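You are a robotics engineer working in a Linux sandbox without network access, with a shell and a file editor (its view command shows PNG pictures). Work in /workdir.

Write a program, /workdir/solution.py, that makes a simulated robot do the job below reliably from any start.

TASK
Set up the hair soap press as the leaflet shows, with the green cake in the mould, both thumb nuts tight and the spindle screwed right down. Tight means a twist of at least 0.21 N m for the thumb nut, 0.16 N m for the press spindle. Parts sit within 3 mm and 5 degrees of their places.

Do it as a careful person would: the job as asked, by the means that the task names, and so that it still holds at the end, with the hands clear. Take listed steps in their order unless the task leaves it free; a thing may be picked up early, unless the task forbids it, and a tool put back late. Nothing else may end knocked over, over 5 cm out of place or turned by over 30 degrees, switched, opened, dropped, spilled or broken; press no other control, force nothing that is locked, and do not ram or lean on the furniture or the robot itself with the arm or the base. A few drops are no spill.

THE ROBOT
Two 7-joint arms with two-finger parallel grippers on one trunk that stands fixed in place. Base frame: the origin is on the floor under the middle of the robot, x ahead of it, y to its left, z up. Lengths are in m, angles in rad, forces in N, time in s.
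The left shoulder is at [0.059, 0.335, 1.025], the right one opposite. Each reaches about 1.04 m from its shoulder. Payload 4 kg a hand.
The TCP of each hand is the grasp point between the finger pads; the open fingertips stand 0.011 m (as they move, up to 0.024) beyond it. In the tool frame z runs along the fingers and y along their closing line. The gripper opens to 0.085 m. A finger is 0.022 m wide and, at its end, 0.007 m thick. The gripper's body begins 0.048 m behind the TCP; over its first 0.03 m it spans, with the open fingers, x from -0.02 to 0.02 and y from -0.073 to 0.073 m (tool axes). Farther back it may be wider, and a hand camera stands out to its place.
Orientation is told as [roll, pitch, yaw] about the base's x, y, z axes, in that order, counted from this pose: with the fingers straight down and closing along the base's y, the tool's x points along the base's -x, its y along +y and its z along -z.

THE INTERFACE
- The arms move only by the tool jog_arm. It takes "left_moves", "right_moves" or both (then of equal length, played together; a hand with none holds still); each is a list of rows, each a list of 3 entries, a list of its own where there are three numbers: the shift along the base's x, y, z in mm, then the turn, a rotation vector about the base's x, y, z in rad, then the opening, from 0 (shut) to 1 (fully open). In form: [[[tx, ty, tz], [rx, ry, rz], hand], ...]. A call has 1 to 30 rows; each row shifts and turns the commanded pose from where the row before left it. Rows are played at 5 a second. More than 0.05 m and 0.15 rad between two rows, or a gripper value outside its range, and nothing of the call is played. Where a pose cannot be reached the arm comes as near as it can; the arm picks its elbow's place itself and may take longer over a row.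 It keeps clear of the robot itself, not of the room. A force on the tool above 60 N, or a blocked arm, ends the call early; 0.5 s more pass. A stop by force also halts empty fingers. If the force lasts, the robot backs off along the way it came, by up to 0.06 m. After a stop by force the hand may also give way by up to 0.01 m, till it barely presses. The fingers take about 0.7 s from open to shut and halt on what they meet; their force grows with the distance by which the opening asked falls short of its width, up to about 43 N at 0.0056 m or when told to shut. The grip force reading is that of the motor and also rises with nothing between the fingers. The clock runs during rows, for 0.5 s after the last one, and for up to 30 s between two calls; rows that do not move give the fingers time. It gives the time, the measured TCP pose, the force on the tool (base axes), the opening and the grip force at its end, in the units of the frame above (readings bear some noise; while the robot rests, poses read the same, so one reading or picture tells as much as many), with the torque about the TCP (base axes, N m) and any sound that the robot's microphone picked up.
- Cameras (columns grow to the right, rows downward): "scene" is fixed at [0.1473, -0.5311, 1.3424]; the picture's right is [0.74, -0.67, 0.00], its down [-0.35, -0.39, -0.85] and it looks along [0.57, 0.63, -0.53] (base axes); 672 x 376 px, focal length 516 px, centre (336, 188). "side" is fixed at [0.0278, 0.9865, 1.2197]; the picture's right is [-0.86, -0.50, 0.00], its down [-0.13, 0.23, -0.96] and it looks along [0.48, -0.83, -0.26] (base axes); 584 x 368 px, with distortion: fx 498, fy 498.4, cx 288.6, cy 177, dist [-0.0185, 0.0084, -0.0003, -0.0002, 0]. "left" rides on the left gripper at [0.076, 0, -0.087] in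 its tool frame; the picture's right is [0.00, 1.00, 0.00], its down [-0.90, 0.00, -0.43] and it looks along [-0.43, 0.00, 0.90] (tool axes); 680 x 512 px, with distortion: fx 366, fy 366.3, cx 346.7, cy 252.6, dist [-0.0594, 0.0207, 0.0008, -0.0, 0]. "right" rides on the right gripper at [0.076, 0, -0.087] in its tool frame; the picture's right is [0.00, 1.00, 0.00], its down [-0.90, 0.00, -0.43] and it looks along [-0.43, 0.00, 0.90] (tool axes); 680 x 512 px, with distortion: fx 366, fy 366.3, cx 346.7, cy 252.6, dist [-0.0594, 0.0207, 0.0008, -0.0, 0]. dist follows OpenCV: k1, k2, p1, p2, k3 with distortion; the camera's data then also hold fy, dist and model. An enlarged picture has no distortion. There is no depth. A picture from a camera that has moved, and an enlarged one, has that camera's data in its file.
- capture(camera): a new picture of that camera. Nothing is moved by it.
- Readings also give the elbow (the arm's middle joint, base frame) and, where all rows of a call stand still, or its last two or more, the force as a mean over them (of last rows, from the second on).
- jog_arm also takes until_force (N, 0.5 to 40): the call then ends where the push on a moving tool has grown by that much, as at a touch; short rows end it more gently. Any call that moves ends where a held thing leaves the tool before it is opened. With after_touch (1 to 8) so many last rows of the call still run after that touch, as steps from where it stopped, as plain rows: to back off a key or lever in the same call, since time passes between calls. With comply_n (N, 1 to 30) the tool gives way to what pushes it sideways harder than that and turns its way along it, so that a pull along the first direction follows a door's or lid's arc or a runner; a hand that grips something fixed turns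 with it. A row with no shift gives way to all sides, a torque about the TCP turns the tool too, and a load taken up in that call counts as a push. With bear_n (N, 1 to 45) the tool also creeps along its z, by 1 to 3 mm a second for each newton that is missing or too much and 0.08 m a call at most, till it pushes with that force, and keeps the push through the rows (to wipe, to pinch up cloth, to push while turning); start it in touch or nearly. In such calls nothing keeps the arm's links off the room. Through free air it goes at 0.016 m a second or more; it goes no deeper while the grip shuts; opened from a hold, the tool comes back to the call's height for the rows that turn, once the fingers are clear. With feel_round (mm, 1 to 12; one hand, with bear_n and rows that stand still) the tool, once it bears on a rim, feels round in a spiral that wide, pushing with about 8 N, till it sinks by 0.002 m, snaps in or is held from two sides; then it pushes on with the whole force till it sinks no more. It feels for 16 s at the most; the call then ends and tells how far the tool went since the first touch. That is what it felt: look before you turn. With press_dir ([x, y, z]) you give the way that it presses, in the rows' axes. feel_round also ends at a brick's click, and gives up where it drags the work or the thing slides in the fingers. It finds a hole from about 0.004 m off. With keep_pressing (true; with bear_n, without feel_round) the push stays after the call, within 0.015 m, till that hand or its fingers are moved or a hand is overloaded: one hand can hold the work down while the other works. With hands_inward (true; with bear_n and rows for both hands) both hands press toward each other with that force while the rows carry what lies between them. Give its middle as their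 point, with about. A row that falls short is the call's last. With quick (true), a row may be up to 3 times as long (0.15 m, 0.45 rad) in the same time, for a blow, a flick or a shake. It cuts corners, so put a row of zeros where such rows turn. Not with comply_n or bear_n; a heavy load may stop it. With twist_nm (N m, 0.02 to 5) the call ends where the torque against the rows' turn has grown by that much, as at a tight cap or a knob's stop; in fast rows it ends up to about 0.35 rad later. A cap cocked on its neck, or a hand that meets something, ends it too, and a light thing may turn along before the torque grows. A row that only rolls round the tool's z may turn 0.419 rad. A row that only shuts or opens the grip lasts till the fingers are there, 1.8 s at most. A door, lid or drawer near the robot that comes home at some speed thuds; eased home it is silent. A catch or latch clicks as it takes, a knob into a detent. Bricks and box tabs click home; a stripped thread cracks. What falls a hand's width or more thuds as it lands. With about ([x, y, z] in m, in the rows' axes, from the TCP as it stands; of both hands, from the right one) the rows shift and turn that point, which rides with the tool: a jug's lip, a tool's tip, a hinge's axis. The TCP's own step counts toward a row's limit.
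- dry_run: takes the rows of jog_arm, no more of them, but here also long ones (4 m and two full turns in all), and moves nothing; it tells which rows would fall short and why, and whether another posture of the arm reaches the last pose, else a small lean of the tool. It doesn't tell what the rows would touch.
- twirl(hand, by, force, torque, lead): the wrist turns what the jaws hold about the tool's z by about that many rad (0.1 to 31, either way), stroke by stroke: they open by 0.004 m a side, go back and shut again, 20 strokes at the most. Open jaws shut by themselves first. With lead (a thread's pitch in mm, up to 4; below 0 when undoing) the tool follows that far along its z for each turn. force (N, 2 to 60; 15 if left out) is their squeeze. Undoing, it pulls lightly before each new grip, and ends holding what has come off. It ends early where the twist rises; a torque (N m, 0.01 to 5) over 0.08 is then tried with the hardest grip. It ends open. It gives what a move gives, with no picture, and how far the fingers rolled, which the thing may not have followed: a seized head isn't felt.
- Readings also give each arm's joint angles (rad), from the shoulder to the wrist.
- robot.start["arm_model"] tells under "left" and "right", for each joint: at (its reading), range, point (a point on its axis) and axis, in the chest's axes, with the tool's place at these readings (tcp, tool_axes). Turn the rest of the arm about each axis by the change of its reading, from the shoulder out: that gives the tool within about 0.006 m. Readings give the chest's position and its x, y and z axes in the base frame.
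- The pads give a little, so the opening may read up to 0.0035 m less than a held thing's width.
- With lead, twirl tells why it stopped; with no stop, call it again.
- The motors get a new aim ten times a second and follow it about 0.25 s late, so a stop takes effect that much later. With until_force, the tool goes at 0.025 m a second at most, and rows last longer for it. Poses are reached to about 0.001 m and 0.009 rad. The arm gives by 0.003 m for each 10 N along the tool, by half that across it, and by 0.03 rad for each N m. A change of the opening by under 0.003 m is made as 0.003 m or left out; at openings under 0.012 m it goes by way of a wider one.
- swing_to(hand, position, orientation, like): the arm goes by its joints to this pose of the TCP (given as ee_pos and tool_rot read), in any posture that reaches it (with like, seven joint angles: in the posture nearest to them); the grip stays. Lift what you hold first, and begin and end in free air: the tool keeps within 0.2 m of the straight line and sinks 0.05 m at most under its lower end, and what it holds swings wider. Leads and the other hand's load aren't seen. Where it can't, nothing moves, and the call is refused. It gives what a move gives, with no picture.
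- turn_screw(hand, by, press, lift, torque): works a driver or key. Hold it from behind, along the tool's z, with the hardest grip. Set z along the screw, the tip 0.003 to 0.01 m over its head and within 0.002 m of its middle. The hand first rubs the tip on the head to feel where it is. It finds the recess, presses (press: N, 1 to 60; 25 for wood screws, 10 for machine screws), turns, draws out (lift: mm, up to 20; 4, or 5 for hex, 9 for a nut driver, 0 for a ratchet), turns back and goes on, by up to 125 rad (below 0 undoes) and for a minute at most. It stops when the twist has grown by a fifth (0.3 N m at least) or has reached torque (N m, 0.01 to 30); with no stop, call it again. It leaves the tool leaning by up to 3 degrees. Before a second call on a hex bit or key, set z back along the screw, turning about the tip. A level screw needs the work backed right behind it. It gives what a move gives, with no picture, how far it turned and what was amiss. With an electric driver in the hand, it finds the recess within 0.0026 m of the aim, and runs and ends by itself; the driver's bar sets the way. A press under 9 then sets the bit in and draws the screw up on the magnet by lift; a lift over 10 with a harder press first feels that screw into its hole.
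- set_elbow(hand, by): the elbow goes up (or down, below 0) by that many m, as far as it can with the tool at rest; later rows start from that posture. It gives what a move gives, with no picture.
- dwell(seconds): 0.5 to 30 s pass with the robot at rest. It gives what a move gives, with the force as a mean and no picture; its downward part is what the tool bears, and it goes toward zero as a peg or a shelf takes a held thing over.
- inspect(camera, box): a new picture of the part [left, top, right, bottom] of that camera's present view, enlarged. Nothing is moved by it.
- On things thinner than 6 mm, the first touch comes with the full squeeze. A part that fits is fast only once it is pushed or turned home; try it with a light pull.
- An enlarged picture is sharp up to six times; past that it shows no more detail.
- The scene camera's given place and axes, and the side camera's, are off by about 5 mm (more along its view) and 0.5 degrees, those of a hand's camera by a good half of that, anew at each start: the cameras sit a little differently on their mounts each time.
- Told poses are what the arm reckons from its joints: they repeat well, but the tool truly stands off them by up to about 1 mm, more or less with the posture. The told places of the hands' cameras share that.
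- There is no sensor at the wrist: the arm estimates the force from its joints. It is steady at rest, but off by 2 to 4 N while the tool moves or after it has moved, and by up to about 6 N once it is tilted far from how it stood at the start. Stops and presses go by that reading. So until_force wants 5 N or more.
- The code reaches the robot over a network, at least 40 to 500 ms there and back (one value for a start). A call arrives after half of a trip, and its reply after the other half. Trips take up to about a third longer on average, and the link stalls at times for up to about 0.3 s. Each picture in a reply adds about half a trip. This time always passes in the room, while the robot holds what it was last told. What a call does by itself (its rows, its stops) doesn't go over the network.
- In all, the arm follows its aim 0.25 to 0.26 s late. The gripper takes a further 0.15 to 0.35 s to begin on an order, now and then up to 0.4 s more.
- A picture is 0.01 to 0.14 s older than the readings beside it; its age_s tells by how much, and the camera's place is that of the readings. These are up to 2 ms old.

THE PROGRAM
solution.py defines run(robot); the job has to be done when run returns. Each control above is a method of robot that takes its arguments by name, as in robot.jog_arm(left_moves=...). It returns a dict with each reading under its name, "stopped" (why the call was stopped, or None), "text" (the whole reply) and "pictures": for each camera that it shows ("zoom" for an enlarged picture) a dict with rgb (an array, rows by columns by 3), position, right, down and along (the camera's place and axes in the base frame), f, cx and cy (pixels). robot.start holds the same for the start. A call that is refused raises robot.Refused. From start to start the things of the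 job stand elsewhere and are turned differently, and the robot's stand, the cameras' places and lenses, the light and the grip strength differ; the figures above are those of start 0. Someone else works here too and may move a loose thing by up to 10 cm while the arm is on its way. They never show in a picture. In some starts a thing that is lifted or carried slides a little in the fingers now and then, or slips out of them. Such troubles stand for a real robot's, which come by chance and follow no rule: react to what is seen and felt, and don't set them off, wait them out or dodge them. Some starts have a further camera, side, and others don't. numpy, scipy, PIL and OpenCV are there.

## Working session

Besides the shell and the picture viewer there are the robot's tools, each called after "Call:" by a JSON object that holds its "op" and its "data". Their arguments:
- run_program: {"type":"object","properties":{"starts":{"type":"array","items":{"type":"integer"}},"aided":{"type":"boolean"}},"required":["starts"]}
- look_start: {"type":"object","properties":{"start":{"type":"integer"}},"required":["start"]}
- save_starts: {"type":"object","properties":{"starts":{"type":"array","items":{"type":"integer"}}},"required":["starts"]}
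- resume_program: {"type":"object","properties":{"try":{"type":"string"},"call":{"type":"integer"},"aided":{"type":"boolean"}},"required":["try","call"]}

Start 0 reads:
time: 0.0
left_ee_pos: [0.4293, 0.1654, 1.0642]
left_tool_rot: [0.0, 0.0, 0.002]
left_force: [0.0, 0.0, 0.0]
left_torque: [0.0, 0.0, 0.0]
left_grip_width: 0.0851
left_grasp_force: 0.0
left_joint angles: [-0.271, 0.377, -0.99, 1.511, 0.318, 1.422, 2.407]
left_elbow: [0.2021, 0.378, 1.418]
right_ee_pos: [0.428, -0.1678, 1.1058]
right_tool_rot: [0.0, 0.0, 0.002]
right_force: [0.0, 0.0, 0.0]
right_torque: [0.0, 0.0, 0.0]
right_grip_width: 0.0851
right_grasp_force: 0.1
right_joint angles: [-0.108, 0.281, -0.712, 1.407, 0.183, 1.52, 2.548]
right_elbow: [0.1722, -0.349, 1.4298]
chest position: [0.0, -0.0001, 1.0249]
chest axes: [[1.0, 0.0004, 0.0], [-0.0004, 1.0, 0.0], [0.0, 0.0, 1.0]]
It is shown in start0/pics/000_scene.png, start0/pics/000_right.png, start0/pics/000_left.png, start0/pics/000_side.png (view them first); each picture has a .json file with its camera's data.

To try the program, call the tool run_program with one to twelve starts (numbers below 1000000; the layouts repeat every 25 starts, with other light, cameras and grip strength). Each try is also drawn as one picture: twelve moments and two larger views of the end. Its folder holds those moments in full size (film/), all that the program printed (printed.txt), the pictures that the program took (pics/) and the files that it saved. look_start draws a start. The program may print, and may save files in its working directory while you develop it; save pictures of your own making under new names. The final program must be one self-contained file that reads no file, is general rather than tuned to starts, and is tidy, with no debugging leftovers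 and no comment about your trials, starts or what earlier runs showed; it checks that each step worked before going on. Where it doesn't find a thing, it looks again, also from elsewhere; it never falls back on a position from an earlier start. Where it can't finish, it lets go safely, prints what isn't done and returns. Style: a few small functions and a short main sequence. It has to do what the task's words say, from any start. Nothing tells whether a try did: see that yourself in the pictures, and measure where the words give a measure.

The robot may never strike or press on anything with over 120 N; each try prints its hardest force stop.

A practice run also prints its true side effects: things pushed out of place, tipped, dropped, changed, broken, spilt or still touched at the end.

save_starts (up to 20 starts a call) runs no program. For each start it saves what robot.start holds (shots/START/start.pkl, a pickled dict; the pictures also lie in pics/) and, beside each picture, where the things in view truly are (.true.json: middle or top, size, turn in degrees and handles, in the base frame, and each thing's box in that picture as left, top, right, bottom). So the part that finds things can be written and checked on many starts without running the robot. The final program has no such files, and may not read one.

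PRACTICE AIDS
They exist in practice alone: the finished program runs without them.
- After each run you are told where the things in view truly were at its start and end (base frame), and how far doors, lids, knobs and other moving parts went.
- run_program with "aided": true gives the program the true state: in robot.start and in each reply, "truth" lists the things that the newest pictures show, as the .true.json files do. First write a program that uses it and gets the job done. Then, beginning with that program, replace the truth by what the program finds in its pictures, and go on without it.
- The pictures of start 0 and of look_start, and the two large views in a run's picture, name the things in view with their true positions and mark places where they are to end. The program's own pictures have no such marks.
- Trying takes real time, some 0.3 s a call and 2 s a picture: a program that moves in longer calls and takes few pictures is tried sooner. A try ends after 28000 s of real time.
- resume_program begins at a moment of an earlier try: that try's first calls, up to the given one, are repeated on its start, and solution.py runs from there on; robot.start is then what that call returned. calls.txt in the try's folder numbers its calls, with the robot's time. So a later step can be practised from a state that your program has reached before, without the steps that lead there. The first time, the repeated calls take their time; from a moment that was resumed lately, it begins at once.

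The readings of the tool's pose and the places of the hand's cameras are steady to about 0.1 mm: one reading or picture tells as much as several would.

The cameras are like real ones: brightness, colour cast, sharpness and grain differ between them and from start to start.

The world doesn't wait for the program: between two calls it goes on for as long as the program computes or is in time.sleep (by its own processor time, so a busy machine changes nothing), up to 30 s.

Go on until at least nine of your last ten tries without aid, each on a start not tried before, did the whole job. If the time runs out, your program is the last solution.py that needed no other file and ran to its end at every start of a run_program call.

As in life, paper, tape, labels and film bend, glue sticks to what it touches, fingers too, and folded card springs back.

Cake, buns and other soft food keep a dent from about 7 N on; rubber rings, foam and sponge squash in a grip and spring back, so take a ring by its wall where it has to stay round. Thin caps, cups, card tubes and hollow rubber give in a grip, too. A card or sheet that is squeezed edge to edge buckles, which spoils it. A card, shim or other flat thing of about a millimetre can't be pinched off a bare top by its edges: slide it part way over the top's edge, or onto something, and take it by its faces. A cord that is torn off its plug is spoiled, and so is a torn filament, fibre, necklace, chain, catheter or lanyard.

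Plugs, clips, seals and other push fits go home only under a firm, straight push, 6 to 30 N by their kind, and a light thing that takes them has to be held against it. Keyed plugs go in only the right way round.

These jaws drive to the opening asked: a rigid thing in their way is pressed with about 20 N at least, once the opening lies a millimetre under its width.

```bash
cd /workdir; ls -laR . | head -50; cat start0/pics/*.json
```

```text
.:
total 16
drwxr-xr-x  4 agent agent 4096 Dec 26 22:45 .
drwxr-xr-x 22 root  root  4096 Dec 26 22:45 ..
drwxr-xr-x  2 agent agent 4096 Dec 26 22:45 pics
drwxr-xr-x  3 agent agent 4096 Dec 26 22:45 start0

./pics:
total 8
drwxr-xr-x 2 agent agent 4096 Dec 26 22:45 .
drwxr-xr-x 4 agent agent 4096 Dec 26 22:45 ..

./start0:
total 12
drwxr-xr-x 3 agent agent 4096 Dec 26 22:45 .
drwxr-xr-x 4 agent agent 4096 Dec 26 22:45 ..
drwxr-xr-x 2 agent agent 4096 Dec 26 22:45 pics

./start0/pics:
total 1572
drwxr-xr-x 2 agent agent   4096 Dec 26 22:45 .
drwxr-xr-x 3 agent agent   4096 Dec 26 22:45 ..
-rw-r--r-- 1 agent agent    270 Jan  1  1970 000_left.json
-rw-r--r-- 1 agent agent 441396 Jan  1  1970 000_left.png
-rw-r--r-- 1 agent agent    273 Jan  1  1970 000_right.json
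-rw-r--r-- 1 agent agent 420136 Jan  1  1970 000_right.png
-rw-r--r-- 1 agent agent    197 Jan  1  1970 000_scene.json
-rw-r--r-- 1 agent agent 388774 Jan  1  1970 000_scene.png
-rw-r--r-- 1 agent agent    279 Jan  1  1970 000_side.json
-rw-r--r-- 1 agent agent 328985 Jan  1  1970 000_side.png
{"position": [0.3531, 0.1649, 1.1505], "right": [-0.0027, 1.0, -0.001], "down": [0.9023, 0.0029, 0.4311], "along": [0.4311, 0.0002, -0.9023], "f": 366.0, "cx": 346.7, "cy": 252.6, "fy": 366.3, "dist": [-0.0594, 0.0207, 0.0008, -0.0, 0], "model": "radial", "age_s": 0.03}{"position": [0.3519, -0.1687, 1.1924], "right": [-0.0023, 1.0, -0.0013], "down": [0.9025, 0.0026, 0.4306], "along": [0.4306, -0.0003, -0.9025], "f": 366.0, "cx": 346.7, "cy": 252.6, "fy": 366.3, "dist": [-0.0594, 0.0207, 0.0008, -0.0, 0], "model": "radial", "age_s": 0.04}{"position": [0.1473, -0.5311, 1.3424], "right": [0.7423, -0.67, 0.0], "down": [-0.3525, -0.3905, -0.8504], "along": [0.5698, 0.6313, -0.5261], "f": 516.5, "cx": 336.0, "cy": 188.0, "age_s": 0.043}{"position": [0.0278, 0.9865, 1.2197], "right": [-0.8646, -0.5025, 0.0], "down": [-0.1326, 0.2281, -0.9646], "along": [0.4847, -0.8339, -0.2638], "f": 498.0, "cx": 288.6, "cy": 177.0, "fy": 498.4, "dist": [-0.0185, 0.0084, -0.0003, -0.0002, 0], "model": "radial", "age_s": 0.015}
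```

View /workdir/start0/pics/000_scene.png

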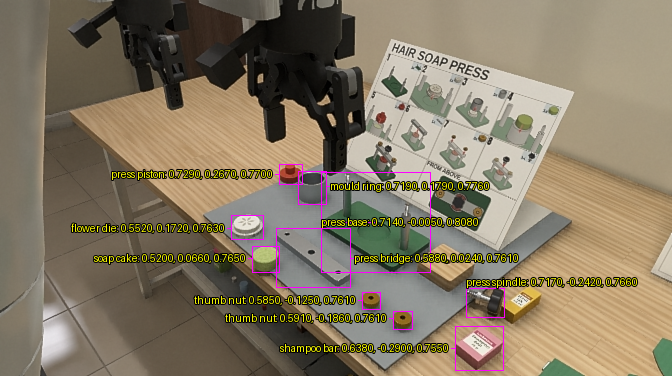

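View /workdir/start0/pics/000_right.png

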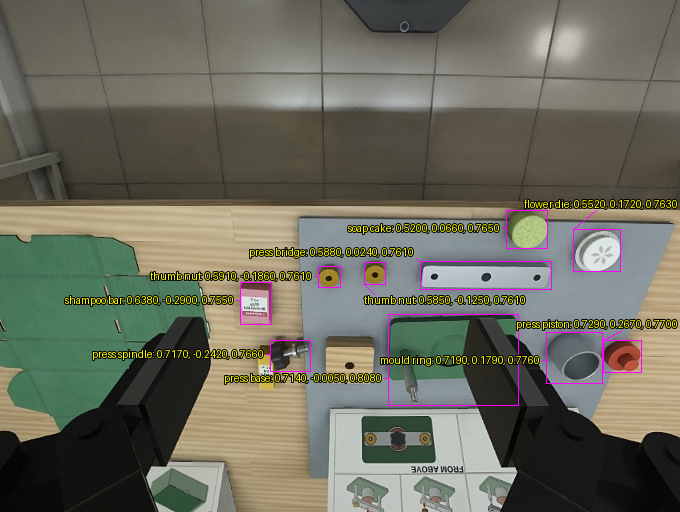

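View /workdir/start0/pics/000_left.png

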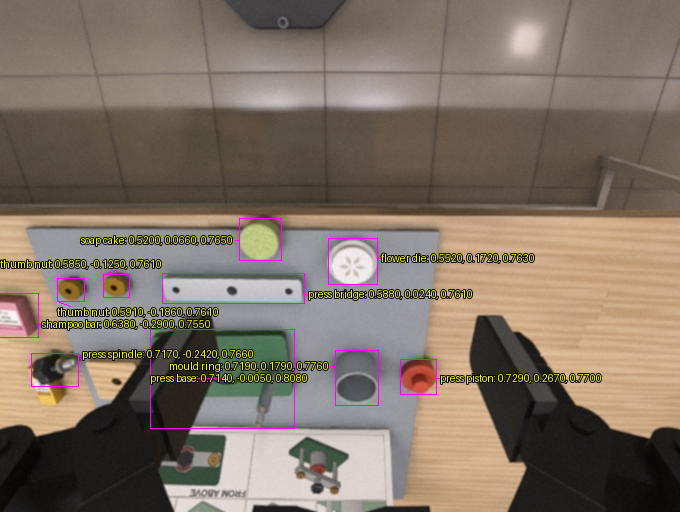

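View /workdir/start0/pics/000_side.png

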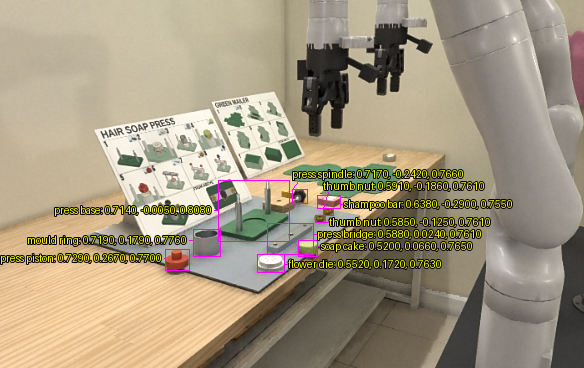

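Call:
{"op": "save_starts", "data": {"starts": [0,1,2,3,4,5,6,7,8,9,10,11,12]}}

```text
shots/0: start.pkl, pics/000_scene.true.json, pics/000_right.true.json, pics/000_left.true.json, pics/000_side.true.json
shots/1: start.pkl, pics/000_scene.true.json, pics/000_right.true.json, pics/000_left.true.json, pics/000_side.true.json
shots/2: start.pkl, pics/000_scene.true.json, pics/000_right.true.json, pics/000_left.true.json, pics/000_side.true.json
shots/3: start.pkl, pics/000_scene.true.json, pics/000_right.true.json, pics/000_left.true.json, pics/000_side.true.json
shots/4: start.pkl, pics/000_scene.true.json, pics/000_right.true.json, pics/000_left.true.json, pics/000_side.true.json
shots/5: start.pkl, pics/000_scene.true.json, pics/000_right.true.json, pics/000_left.true.json, pics/000_side.true.json
shots/6: start.pkl, pics/000_scene.true.json, pics/000_right.true.json, pics/000_left.true.json, pics/000_side.true.json
shots/7: start.pkl, pics/000_scene.true.json, pics/000_right.true.json, pics/000_left.true.json, pics/000_side.true.json
shots/8: start.pkl, pics/000_scene.true.json, pics/000_right.true.json, pics/000_left.true.json, pics/000_side.true.json
shots/9: start.pkl, pics/000_scene.true.json, pics/000_right.true.json, pics/000_left.true.json, pics/000_side.true.json
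shots/10: start.pkl, pics/000_scene.true.json, pics/000_right.true.json, pics/000_left.true.json, pics/000_side.true.json
shots/11: start.pkl, pics/000_scene.true.json, pics/000_right.true.json, pics/000_left.true.json, pics/000_side.true.json
shots/12: start.pkl, pics/000_scene.true.json, pics/000_right.true.json, pics/000_left.true.json, pics/000_side.true.json
```

```bash
cd /workdir; cat > solution.py <<'EOF'
def run(robot):
    print({k:v for k,v in robot.start.items() if k not in ('pictures',)})
    r = robot.inspect(camera="scene", box=[340,30,580,250])
    print(r['text'])
    r = robot.inspect(camera="scene", box=[360,50,470,140])
    r = robot.inspect(camera="scene", box=[450,70,570,170])
    r = robot.inspect(camera="scene", box=[350,100,460,190])
    r = robot.inspect(camera="scene", box=[420,130,540,240])
    r = robot.inspect(camera="scene", box=[220,150,380,290])
    r = robot.inspect(camera="scene", box=[320,160,480,300])
    r = robot.inspect(camera="scene", box=[350,230,550,370])
EOF
nproc; free -g; python3 -c "import cv2, scipy, numpy; print(cv2.__version__, scipy.__version__, numpy.__version__)"; pip list 2>/dev/null
```

```text
2
               total        used        free      shared  buff/cache   available
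Mem:               3           0           3           0           0           3
Swap:              0           0           0
4.12.0 1.16.1 2.3.5
```

Call:
{"op": "run_program", "data": {"starts": [0], "aided": true}}

```text
start 0: the program ran to its end; ended at 5 s after 8 calls; force stops 0; side effects: none; picture: runs/002_start0/film.png
truly, at the start (base frame, m): press base middle [0.714, -0.005, 0.808], turned -88.0 degrees; flower die middle [0.552, 0.172, 0.763], turned 88.0 degrees; mould ring middle [0.719, 0.179, 0.776], turned -90.0 degrees; soap cake middle [0.52, 0.066, 0.765], turned -153.0 degrees; press piston middle [0.729, 0.267, 0.77], turned -54.0 degrees; press bridge middle [0.588, 0.024, 0.761], turned -90.0 degrees; thumb nut middle [0.585, -0.125, 0.761], turned -5.0 degrees; thumb nut middle [0.591, -0.186, 0.761], turned 134.0 degrees; press spindle middle [0.717, -0.242, 0.766], turned -162.0 degrees; shampoo bar middle [0.638, -0.29, 0.755], turned -94.0 degrees
truly, at the end (base frame, m): press base middle [0.714, -0.005, 0.808], turned -88.0 degrees; flower die middle [0.552, 0.172, 0.763], turned 88.0 degrees; mould ring middle [0.719, 0.179, 0.776], turned -90.0 degrees; soap cake middle [0.52, 0.066, 0.765], turned -153.0 degrees; press piston middle [0.729, 0.267, 0.77], turned -54.0 degrees; press bridge middle [0.588, 0.024, 0.761], turned -90.0 degrees; thumb nut middle [0.585, -0.125, 0.761], turned -5.0 degrees; thumb nut middle [0.591, -0.186, 0.761], turned 134.0 degrees; press spindle middle [0.717, -0.242, 0.766], turned -162.0 degrees; shampoo bar middle [0.638, -0.29, 0.755], turned -94.0 degrees
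0.776]}, {'name': 'press piston', 'centre': [0.729, 0.267, 0.77], 'size': [0.049, 0.049, 0.032], 'yaw': -54.0, 'tilt': 0, 'foot_top_z': [0.754, 0.786]}, {'name': 'press bridge', 'centre': [0.588, 0.024, 0.761], 'size': [0.172, 0.032, 0.014], 'yaw': -90.0, 'tilt': 0, 'foot_top_z': [0.754, 0.768]}, {'name': 'thumb nut', 'centre': [0.585, -0.125, 0.761], 'size': [0.028, 0.028, 0.014], 'yaw': -5.0, 'tilt': 0, 'foot_top_z': [0.754, 0.768]}, {'name': 'thumb nut', 'centre': [0.591, -0.186, 0.761], 'size': [0.028, 0.028, 0.014], 'yaw': 134.0, 'tilt': 0, 'foot_top_z': [0.754, 0.768]}, {'name': 'press spindle', 'centre': [0.717, -0.242, 0.766], 'size': [0.042, 0.042, 0.054], 'yaw': -162.0, 'tilt': 90, 'foot_top_z': [0.744, 0.789]}, {'name': 'shampoo bar', 'centre': [0.638, -0.29, 0.755], 'size': [0.04, 0.056, 0.02], 'yaw': -94.0, 'tilt': 0, 'foot_top_z': [0.745, 0.765]}], 'arm_model': {'left': {'at': [-0.27122, 0.37699, -0.98995, 1.51215, 0.31678, 1.42297, 2.40768], 'range': [[-3.05433, 3.05433], [-2.19911, 2.19911], [-3.05433, 3.05433], [0.03491, 2.53073], [-3.05433, 3.05433], [-2.04204, 2.04204], [-3.05433, 3.05433]], 'point': [[0.06, 0.33, -0.1284], [0.0586, 0.3352, 0.0], [0.1315, 0.3621, 0.1956], [0.2022, 0.3781, 0.3932], [0.3516, 0.2355, 0.3645], [0.4294, 0.1653, 0.3489], [0.4293, 0.1652, 0.1814]], 'axis': [[0.0, 0.0, -1.0], [-0.268, 0.9634, 0.0], [0.3546, 0.0986, 0.9298], [0.6018, 0.7369, -0.3077], [0.7351, -0.6618, -0.1472], [0.6691, 0.7432, 0.0004], [0.0004, 0.0002, -1.0]], 'slides': [False, False, False, False, False, False, False], 'tcp': [0.4294, 0.1652, 0.0394], 'tool_axes': [[-1.0, -0.001, -0.0004], [-0.001, 1.0, 0.0002], [0.0004, 0.0002, -1.0]]}, 'right': {'at': [-0.10838, 0.28117, -0.71227, 1.40761, 0.18274, 1.51966, 2.54853], 'range': [[-3.05433, 3.05433], [-2.19911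, 2.19911], [-3.05433, 3.05433], [0.03491, 2.53073], [-3.05433, 3.05433], [-2.04204, 2.04204], [-3.05433, 3.05433]], 'point': [[0.06, -0.33, -0.1284], [0.0594, -0.3353, 0.0], [0.1168, -0.348, 0.2021], [0.1714, -0.3491, 0.4054], [0.3405, -0.2274, 0.3959], [0.428, -0.1681, 0.3905], [0.4279, -0.1679, 0.223]], 'axis': [[0.0, 0.0, 1.0], [0.1081, 0.9941, 0.0], [-0.2759, 0.03, -0.9607], [-0.5424, 0.8203, 0.1814], [-0.8278, -0.5587, 0.0512], [-0.5594, 0.8289, 0.0], [0.0, 0.0, 1.0]], 'slides': [False, False, False, False, False, False, False], 'tcp': [0.4279, -0.1679, 0.081], 'tool_axes': [[-1.0, -0.0007, 0.0], [-0.0007, 1.0, 0.0], [0.0, 0.0, -1.0]]}}}
1.71 times; it has an f, cx and cy of its own
```

```bash
cd /workdir; ls -R runs | head -60; cat runs/002_start0/printed.txt | head -c 5000; echo; cat shots/0/pics/000_scene.true.json; cat runs/002_start0/calls.txt
```

```text
runs:
002_start0

runs/002_start0:
calls.txt
film
film.png
pics
printed.txt
solution.py

runs/002_start0/film:
00_0s.png
01_0s.png
02_0s.png
03_0s.png
04_0s.png
05_0s.png
06_5s.png
07_5s.png
08_5s.png
09_5s.png
10_5s.png
11_5s.png

runs/002_start0/pics:
000_left.json
000_left.png
000_right.json
000_right.png
000_scene.json
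000_scene.png
000_side.json
000_side.png
001_zoom.json
001_zoom.png
002_zoom.json
002_zoom.png
003_zoom.json
003_zoom.png
004_zoom.json
004_zoom.png
005_zoom.json
005_zoom.png
006_zoom.json
006_zoom.png
007_zoom.json
007_zoom.png
008_zoom.json
008_zoom.png
{'stopped': None, 'text': 'time: 0.0\nleft_ee_pos: [0.4293, 0.1654, 1.0642]\nleft_tool_rot: [0.0, 0.0, 0.002]\nleft_force: [0.0, 0.0, 0.0]\nleft_torque: [0.0, 0.0, 0.0]\nleft_grip_width: 0.0851\nleft_grasp_force: 0.0\nleft_joint angles: [-0.271, 0.377, -0.99, 1.511, 0.318, 1.422, 2.407]\nleft_elbow: [0.2021, 0.378, 1.418]\nright_ee_pos: [0.428, -0.1678, 1.1058]\nright_tool_rot: [0.0, 0.0, 0.002]\nright_force: [0.0, 0.0, 0.0]\nright_torque: [0.0, 0.0, 0.0]\nright_grip_width: 0.0851\nright_grasp_force: 0.1\nright_joint angles: [-0.108, 0.281, -0.712, 1.407, 0.183, 1.52, 2.548]\nright_elbow: [0.1722, -0.349, 1.4298]\nchest position: [0.0, -0.0001, 1.0249]\nchest axes: [[1.0, 0.0004, 0.0], [-0.0004, 1.0, 0.0], [0.0, 0.0, 1.0]]', 'time': 0.0, 'left_ee_pos': [0.4293, 0.1654, 1.0642], 'left_tool_rot': [0.0, 0.0, 0.002], 'left_force': [0.0, 0.0, 0.0], 'left_torque': [0.0, 0.0, 0.0], 'left_grip_width': 0.0851, 'left_grasp_force': 0.0, 'left_joint angles': [-0.271, 0.377, -0.99, 1.511, 0.318, 1.422, 2.407], 'left_elbow': [0.2021, 0.378, 1.418], 'right_ee_pos': [0.428, -0.1678, 1.1058], 'right_tool_rot': [0.0, 0.0, 0.002], 'right_force': [0.0, 0.0, 0.0], 'right_torque': [0.0, 0.0, 0.0], 'right_grip_width': 0.0851, 'right_grasp_force': 0.1, 'right_joint angles': [-0.108, 0.281, -0.712, 1.407, 0.183, 1.52, 2.548], 'right_elbow': [0.1722, -0.349, 1.4298], 'chest position': [0.0, -0.0001, 1.0249], 'chest axes': [[1.0, 0.0004, 0.0], [-0.0004, 1.0, 0.0], [0.0, 0.0, 1.0]], 'truth': [{'name': 'press base', 'centre': [0.714, -0.005, 0.808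], 'size': [0.184, 0.11, 0.108], 'yaw': -88.0, 'tilt': 0, 'foot_top_z': [0.754, 0.862]}, {'name': 'flower die', 'centre': [0.552, 0.172, 0.763], 'size': [0.059, 0.059, 0.018], 'yaw': 88.0, 'tilt': 0, 'foot_top_z': [0.754, 0.772]}, {'name': 'mould ring', 'centre': [0.719, 0.179, 0.776], 'size': [0.058, 0.058, 0.044], 'yaw': -90.0, 'tilt': 0, 'foot_top_z': [0.754, 0.798]}, {'name': 'soap cake', 'centre': [0.52, 0.066, 0.765], 'size': [0.045, 0.045, 0.022], 'yaw': -153.0, 'tilt': 0, 'foot_top_z': [0.754, 0.776]}, {'name': 'press piston', 'centre': [0.729, 0.267, 0.77], 'size': [0.049, 0.049, 0.032], 'yaw': -54.0, 'tilt': 0, 'foot_top_z': [0.754, 0.786]}, {'name': 'press bridge', 'centre': [0.588, 0.024, 0.761], 'size': [0.172, 0.032, 0.014], 'yaw': -90.0, 'tilt': 0, 'foot_top_z': [0.754, 0.768]}, {'name': 'thumb nut', 'centre': [0.585, -0.125, 0.761], 'size': [0.028, 0.028, 0.014], 'yaw': -5.0, 'tilt': 0, 'foot_top_z': [0.754, 0.768]}, {'name': 'thumb nut', 'centre': [0.591, -0.186, 0.761], 'size': [0.028, 0.028, 0.014], 'yaw': 134.0, 'tilt': 0, 'foot_top_z': [0.754, 0.768]}, {'name': 'press spindle', 'centre': [0.717, -0.242, 0.766], 'size': [0.042, 0.042, 0.054], 'yaw': -162.0, 'tilt': 90, 'foot_top_z': [0.744, 0.789]}, {'name': 'shampoo bar', 'centre': [0.638, -0.29, 0.755], 'size': [0.04, 0.056, 0.02], 'yaw': -94.0, 'tilt': 0, 'foot_top_z': [0.745, 0.765]}], 'arm_model': {'left': {'at': [-0.27122, 0.37699, -0.98995, 1.51215, 0.31678, 1.42297, 2.40768], 'range': [[-3.05433, 3.05433], [-2.19911, 2.19911], [-3.05433, 3.05433], [0.03491, 2.53073], [-3.05433, 3.05433], [-2.04204, 2.04204], [-3.05433, 3.05433]], 'point': [[0.06, 0.33, -0.1284], [0.0586, 0.3352, 0.0], [0.1315, 0.3621, 0.1956], [0.2022, 0.3781, 0.3932], [0.3516, 0.2355, 0.3645], [0.4294, 0.1653, 0.3489], [0.4293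, 0.1652, 0.1814]], 'axis': [[0.0, 0.0, -1.0], [-0.268, 0.9634, 0.0], [0.3546, 0.0986, 0.9298], [0.6018, 0.7369, -0.3077], [0.7351, -0.6618, -0.1472], [0.6691, 0.7432, 0.0004], [0.0004, 0.0002, -1.0]], 'slides': [False, False, False, False, False, False, False], 'tcp': [0.4294, 0.1652, 0.0394], 'tool_axes': [[-1.0, -0.001, -0.0004], [-0.001, 1.0, 0.0002], [0.0004, 0.0002, -1.0]]}, 'right': {'at': [-0.10838, 0.28117, -0.71227, 1.40761, 0.18274, 1.51966, 2.54853], 'range': [[-3.05433, 3.05433], [-2.19911, 2.19911], [-3.05433, 3.05433], [0.03491, 2.53073], [-3.05433, 3.05433], [-2.04204, 2.04204], [-3.05433, 3.05433]], 'point': [[0.06, -0.33, -0.1284], [0.0594, -0.3353, 0.0], [0.1168, -0.348, 0.2021], [0.1714, -0.3491, 0.4054], [0.3405, -0.2274, 0.3959], [0.428, -0.1681, 0.3905], [0.4279, -0.1679, 0.223]], 'axis': [[0.0, 0.0, 1.0], [0.1081, 0.9941, 0.0], [-0.2759, 0.03, -0.9607], [-0.5424, 0.8203, 0.1814], [-0.8278, -0.5587, 0.0512], [-0.5594, 0.8289, 0.0], [0.0, 0.0, 1.0]], 'slides': [False, False, False, False, False, False, False], 'tcp': [0.4279, -0.1679, 0.081], 'tool_axes': [[-1.0, -0.0007, 0.0], [-0.0007, 1.0, 0.0], [0.0, 0.0, -1.0]]}}}
1.71 times; it has an f, cx and cy of its own

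{"time_s": 0.0, "things": [{"name": "press base", "centre": [0.714, -0.005, 0.808], "size": [0.184, 0.11, 0.108], "yaw": -88.0, "tilt": 0, "foot_top_z": [0.754, 0.862], "box": [321, 172, 430, 272]}, {"name": "flower die", "centre": [0.552, 0.172, 0.763], "size": [0.059, 0.059, 0.018], "yaw": 88.0, "tilt": 0, "foot_top_z": [0.754, 0.772], "box": [231, 215, 263, 239]}, {"name": "mould ring", "centre": [0.719, 0.179, 0.776], "size": [0.058, 0.058, 0.044], "yaw": -90.0, "tilt": 0, "foot_top_z": [0.754, 0.798], "box": [298, 171, 326, 204]}, {"name": "soap cake", "centre": [0.52, 0.066, 0.765], "size": [0.045, 0.045, 0.022], "yaw": -153.0, "tilt": 0, "foot_top_z": [0.754, 0.776], "box": [252, 246, 279, 272]}, {"name": "press piston", "centre": [0.729, 0.267, 0.77], "size": [0.049, 0.049, 0.032], "yaw": -54.0, "tilt": 0, "foot_top_z": [0.754, 0.786], "box": [279, 164, 302, 184]}, {"name": "press bridge", "centre": [0.588, 0.024, 0.761], "size": [0.172, 0.032, 0.014], "yaw": -90.0, "tilt": 0, "foot_top_z": [0.754, 0.768], "box": [276, 228, 350, 287]}, {"name": "thumb nut", "centre": [0.585, -0.125, 0.761], "size": [0.028, 0.028, 0.014], "yaw": -5.0, "tilt": 0, "foot_top_z": [0.754, 0.768], "box": [362, 292, 380, 309]}, {"name": "thumb nut", "centre": [0.591, -0.186, 0.761], "size": [0.028, 0.028, 0.014], "yaw": 134.0, "tilt": 0, "foot_top_z": [0.754, 0.768], "box": [393, 311, 412, 329]}, {"name": "press spindle", "centre": [0.717, -0.242, 0.766], "size": [0.042, 0.042, 0.054], "yaw": -162.0, "tilt": 90, "foot_top_z": [0.744, 0.789], "box": [466, 288, 504, 317]}, {"name": "shampoo bar", "centre": [0.638, -0.29, 0.755], "size": [0.04, 0.056, 0.02], "yaw": -94.0, "tilt": 0, "foot_top_z": [0.745, 0.765], "box": [455, 326, 503, 370]}]}1 0.2 s inspect
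2 0.9 s inspect
3 1.5 s inspect
4 2.1 s inspect
5 2.8 s inspect
6 3.5 s inspect
7 4.1 s inspect
8 4.8 s inspect
```

View /workdir/runs/002_start0/pics/001_zoom.png

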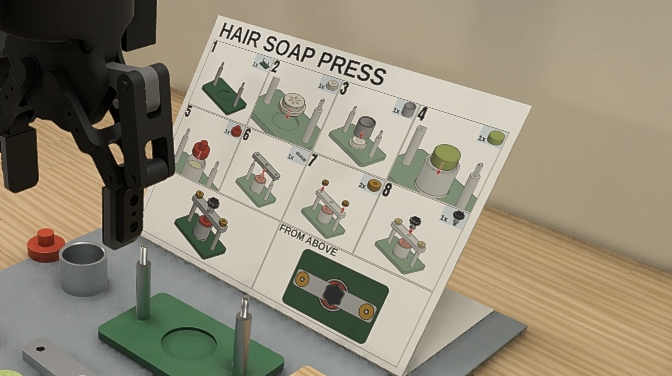

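View /workdir/runs/002_start0/pics/002_zoom.png

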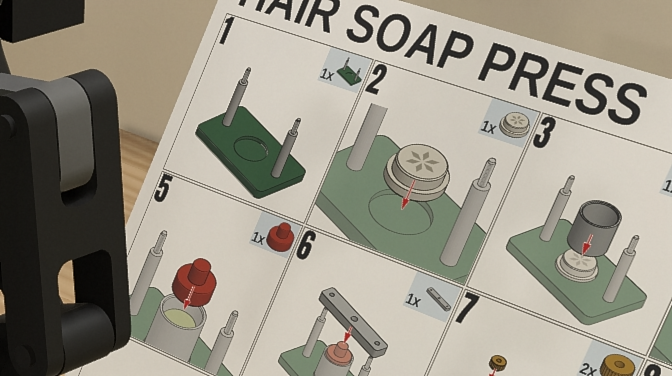

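View /workdir/runs/002_start0/pics/003_zoom.png

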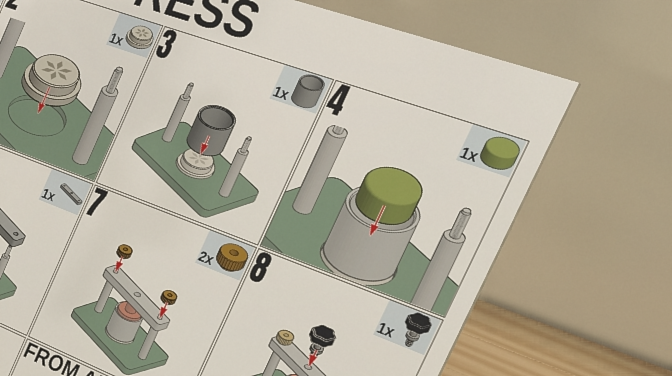

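View /workdir/runs/002_start0/pics/005_zoom.png

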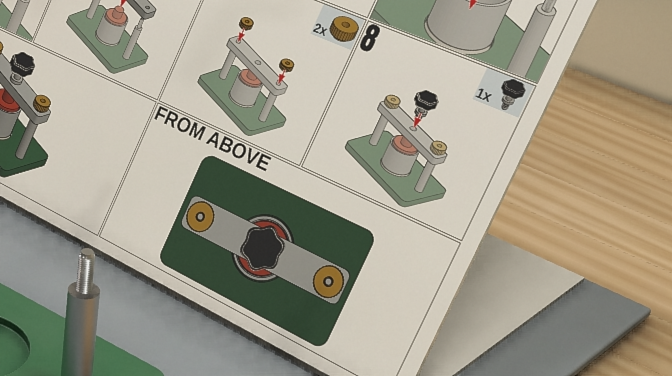

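View /workdir/runs/002_start0/pics/006_zoom.png

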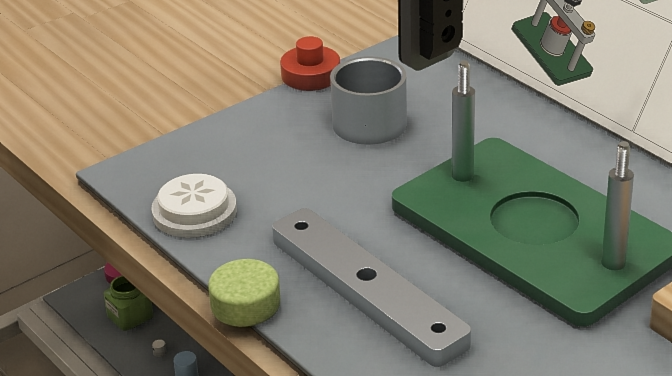

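View /workdir/runs/002_start0/pics/007_zoom.png

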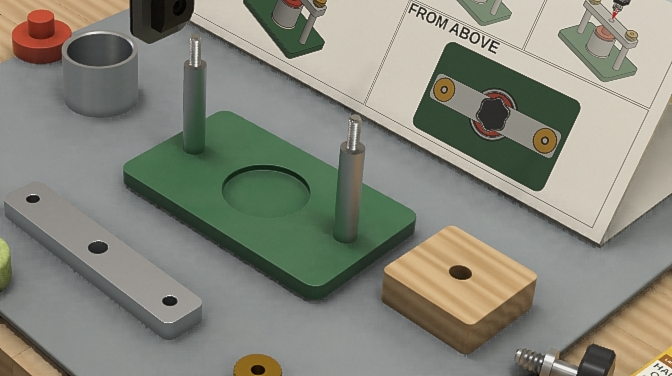

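View /workdir/runs/002_start0/pics/008_zoom.png

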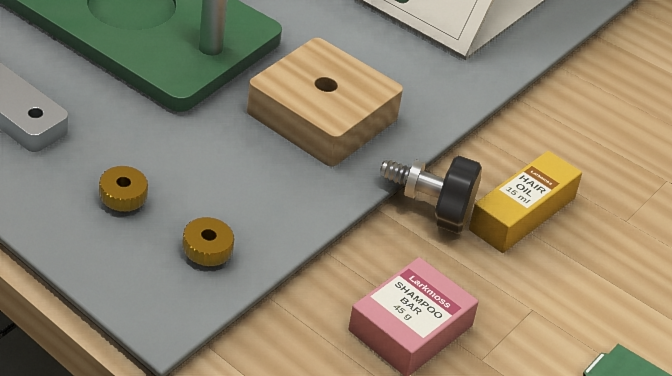

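```bash
cd /workdir; cat > tr.py <<'EOF'
import json,sys,glob
for s in range(25):
    th={}
    fs=glob.glob(f'shots/{s}/pics/*.true.json')
    if not fs: continue
    for f in fs:
        for t in json.load(open(f))['things']:
            th[(t['name'],tuple(t['centre']))]=t
    print('start',s, len(fs))
    for k,t in sorted(th.items()):
        print('   %-16s'%t['name'],t['centre'],t['size'],t['yaw'],t['tilt'],t['foot_top_z'], {k:v for k,v in t.items() if k not in ('name','centre','size','yaw','tilt','foot_top_z','box')})
EOF
python3 tr.py; python3 - <<'EOF'
from PIL import Image
for nm,rg in (('a',range(1,7)),('b',range(7,13))):
    W=Image.new('RGB',(672*2,376*3))
    for i,s in enumerate(rg):
        W.paste(Image.open(f'shots/{s}/pics/000_scene.png'),(672*(i%2),376*(i//2)))
    W.save(f'pics/m_{nm}.png')
EOF
```

```text
start 0 4
   flower die       [0.552, 0.172, 0.763] [0.059, 0.059, 0.018] 88.0 0 [0.754, 0.772] {}
   mould ring       [0.719, 0.179, 0.776] [0.058, 0.058, 0.044] -90.0 0 [0.754, 0.798] {}
   press base       [0.714, -0.005, 0.808] [0.184, 0.11, 0.108] -88.0 0 [0.754, 0.862] {}
   press bridge     [0.588, 0.024, 0.761] [0.172, 0.032, 0.014] -90.0 0 [0.754, 0.768] {}
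   press piston     [0.729, 0.267, 0.77] [0.049, 0.049, 0.032] -54.0 0 [0.754, 0.786] {}
   press spindle    [0.717, -0.242, 0.766] [0.042, 0.042, 0.054] -162.0 90 [0.744, 0.789] {}
   shampoo bar      [0.638, -0.29, 0.755] [0.04, 0.056, 0.02] -94.0 0 [0.745, 0.765] {}
   soap cake        [0.52, 0.066, 0.765] [0.045, 0.045, 0.022] -153.0 0 [0.754, 0.776] {}
   thumb nut        [0.585, -0.125, 0.761] [0.028, 0.028, 0.014] -5.0 0 [0.754, 0.768] {}
   thumb nut        [0.591, -0.186, 0.761] [0.028, 0.028, 0.014] 134.0 0 [0.754, 0.768] {}
start 1 4
   flower die       [0.711, 0.232, 0.761] [0.059, 0.059, 0.018] -114.0 14 [0.742, 0.779] {}
   mould ring       [0.709, 0.126, 0.776] [0.058, 0.058, 0.044] -86.0 0 [0.754, 0.798] {}
   press base       [0.714, -0.029, 0.808] [0.184, 0.11, 0.108] -86.0 0 [0.754, 0.862] {}
   press bridge     [0.59, -0.037, 0.761] [0.172, 0.032, 0.014] -86.0 0 [0.754, 0.768] {}
   press piston     [0.554, 0.222, 0.767] [0.049, 0.049, 0.032] 16.0 18 [0.743, 0.792] {}
   press spindle    [0.692, -0.184, 0.769] [0.042, 0.042, 0.054] 76.0 65 [0.734, 0.804] {}
   shampoo bar      [0.638, -0.34, 0.755] [0.04, 0.056, 0.02] -94.0 0 [0.745, 0.765] {}
   soap cake        [0.616, 0.121, 0.765] [0.045, 0.045, 0.022] 166.0 0 [0.754, 0.776] {}
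   thumb nut        [0.542, -0.108, 0.761] [0.028, 0.028, 0.014] -41.0 0 [0.754, 0.768] {}
   thumb nut        [0.572, -0.219, 0.761] [0.028, 0.028, 0.014] -169.0 0 [0.754, 0.768] {}
start 2 4
   flower die       [0.567, 0.19, 0.763] [0.059, 0.059, 0.018] 110.0 0 [0.754, 0.772] {}Traceback (most recent call last):
  File "/workdir/tr.py", line 11, in <module>
    print('   %-16s'%t['name'],t['centre'],t['size'],t['yaw'],t['tilt'],t['foot_top_z'], {k:v for k,v in t.items() if k not in ('name','centre','size','yaw','tilt','foot_top_z','box')})
                                           ~^^^^^^^^
KeyError: 'size'
```

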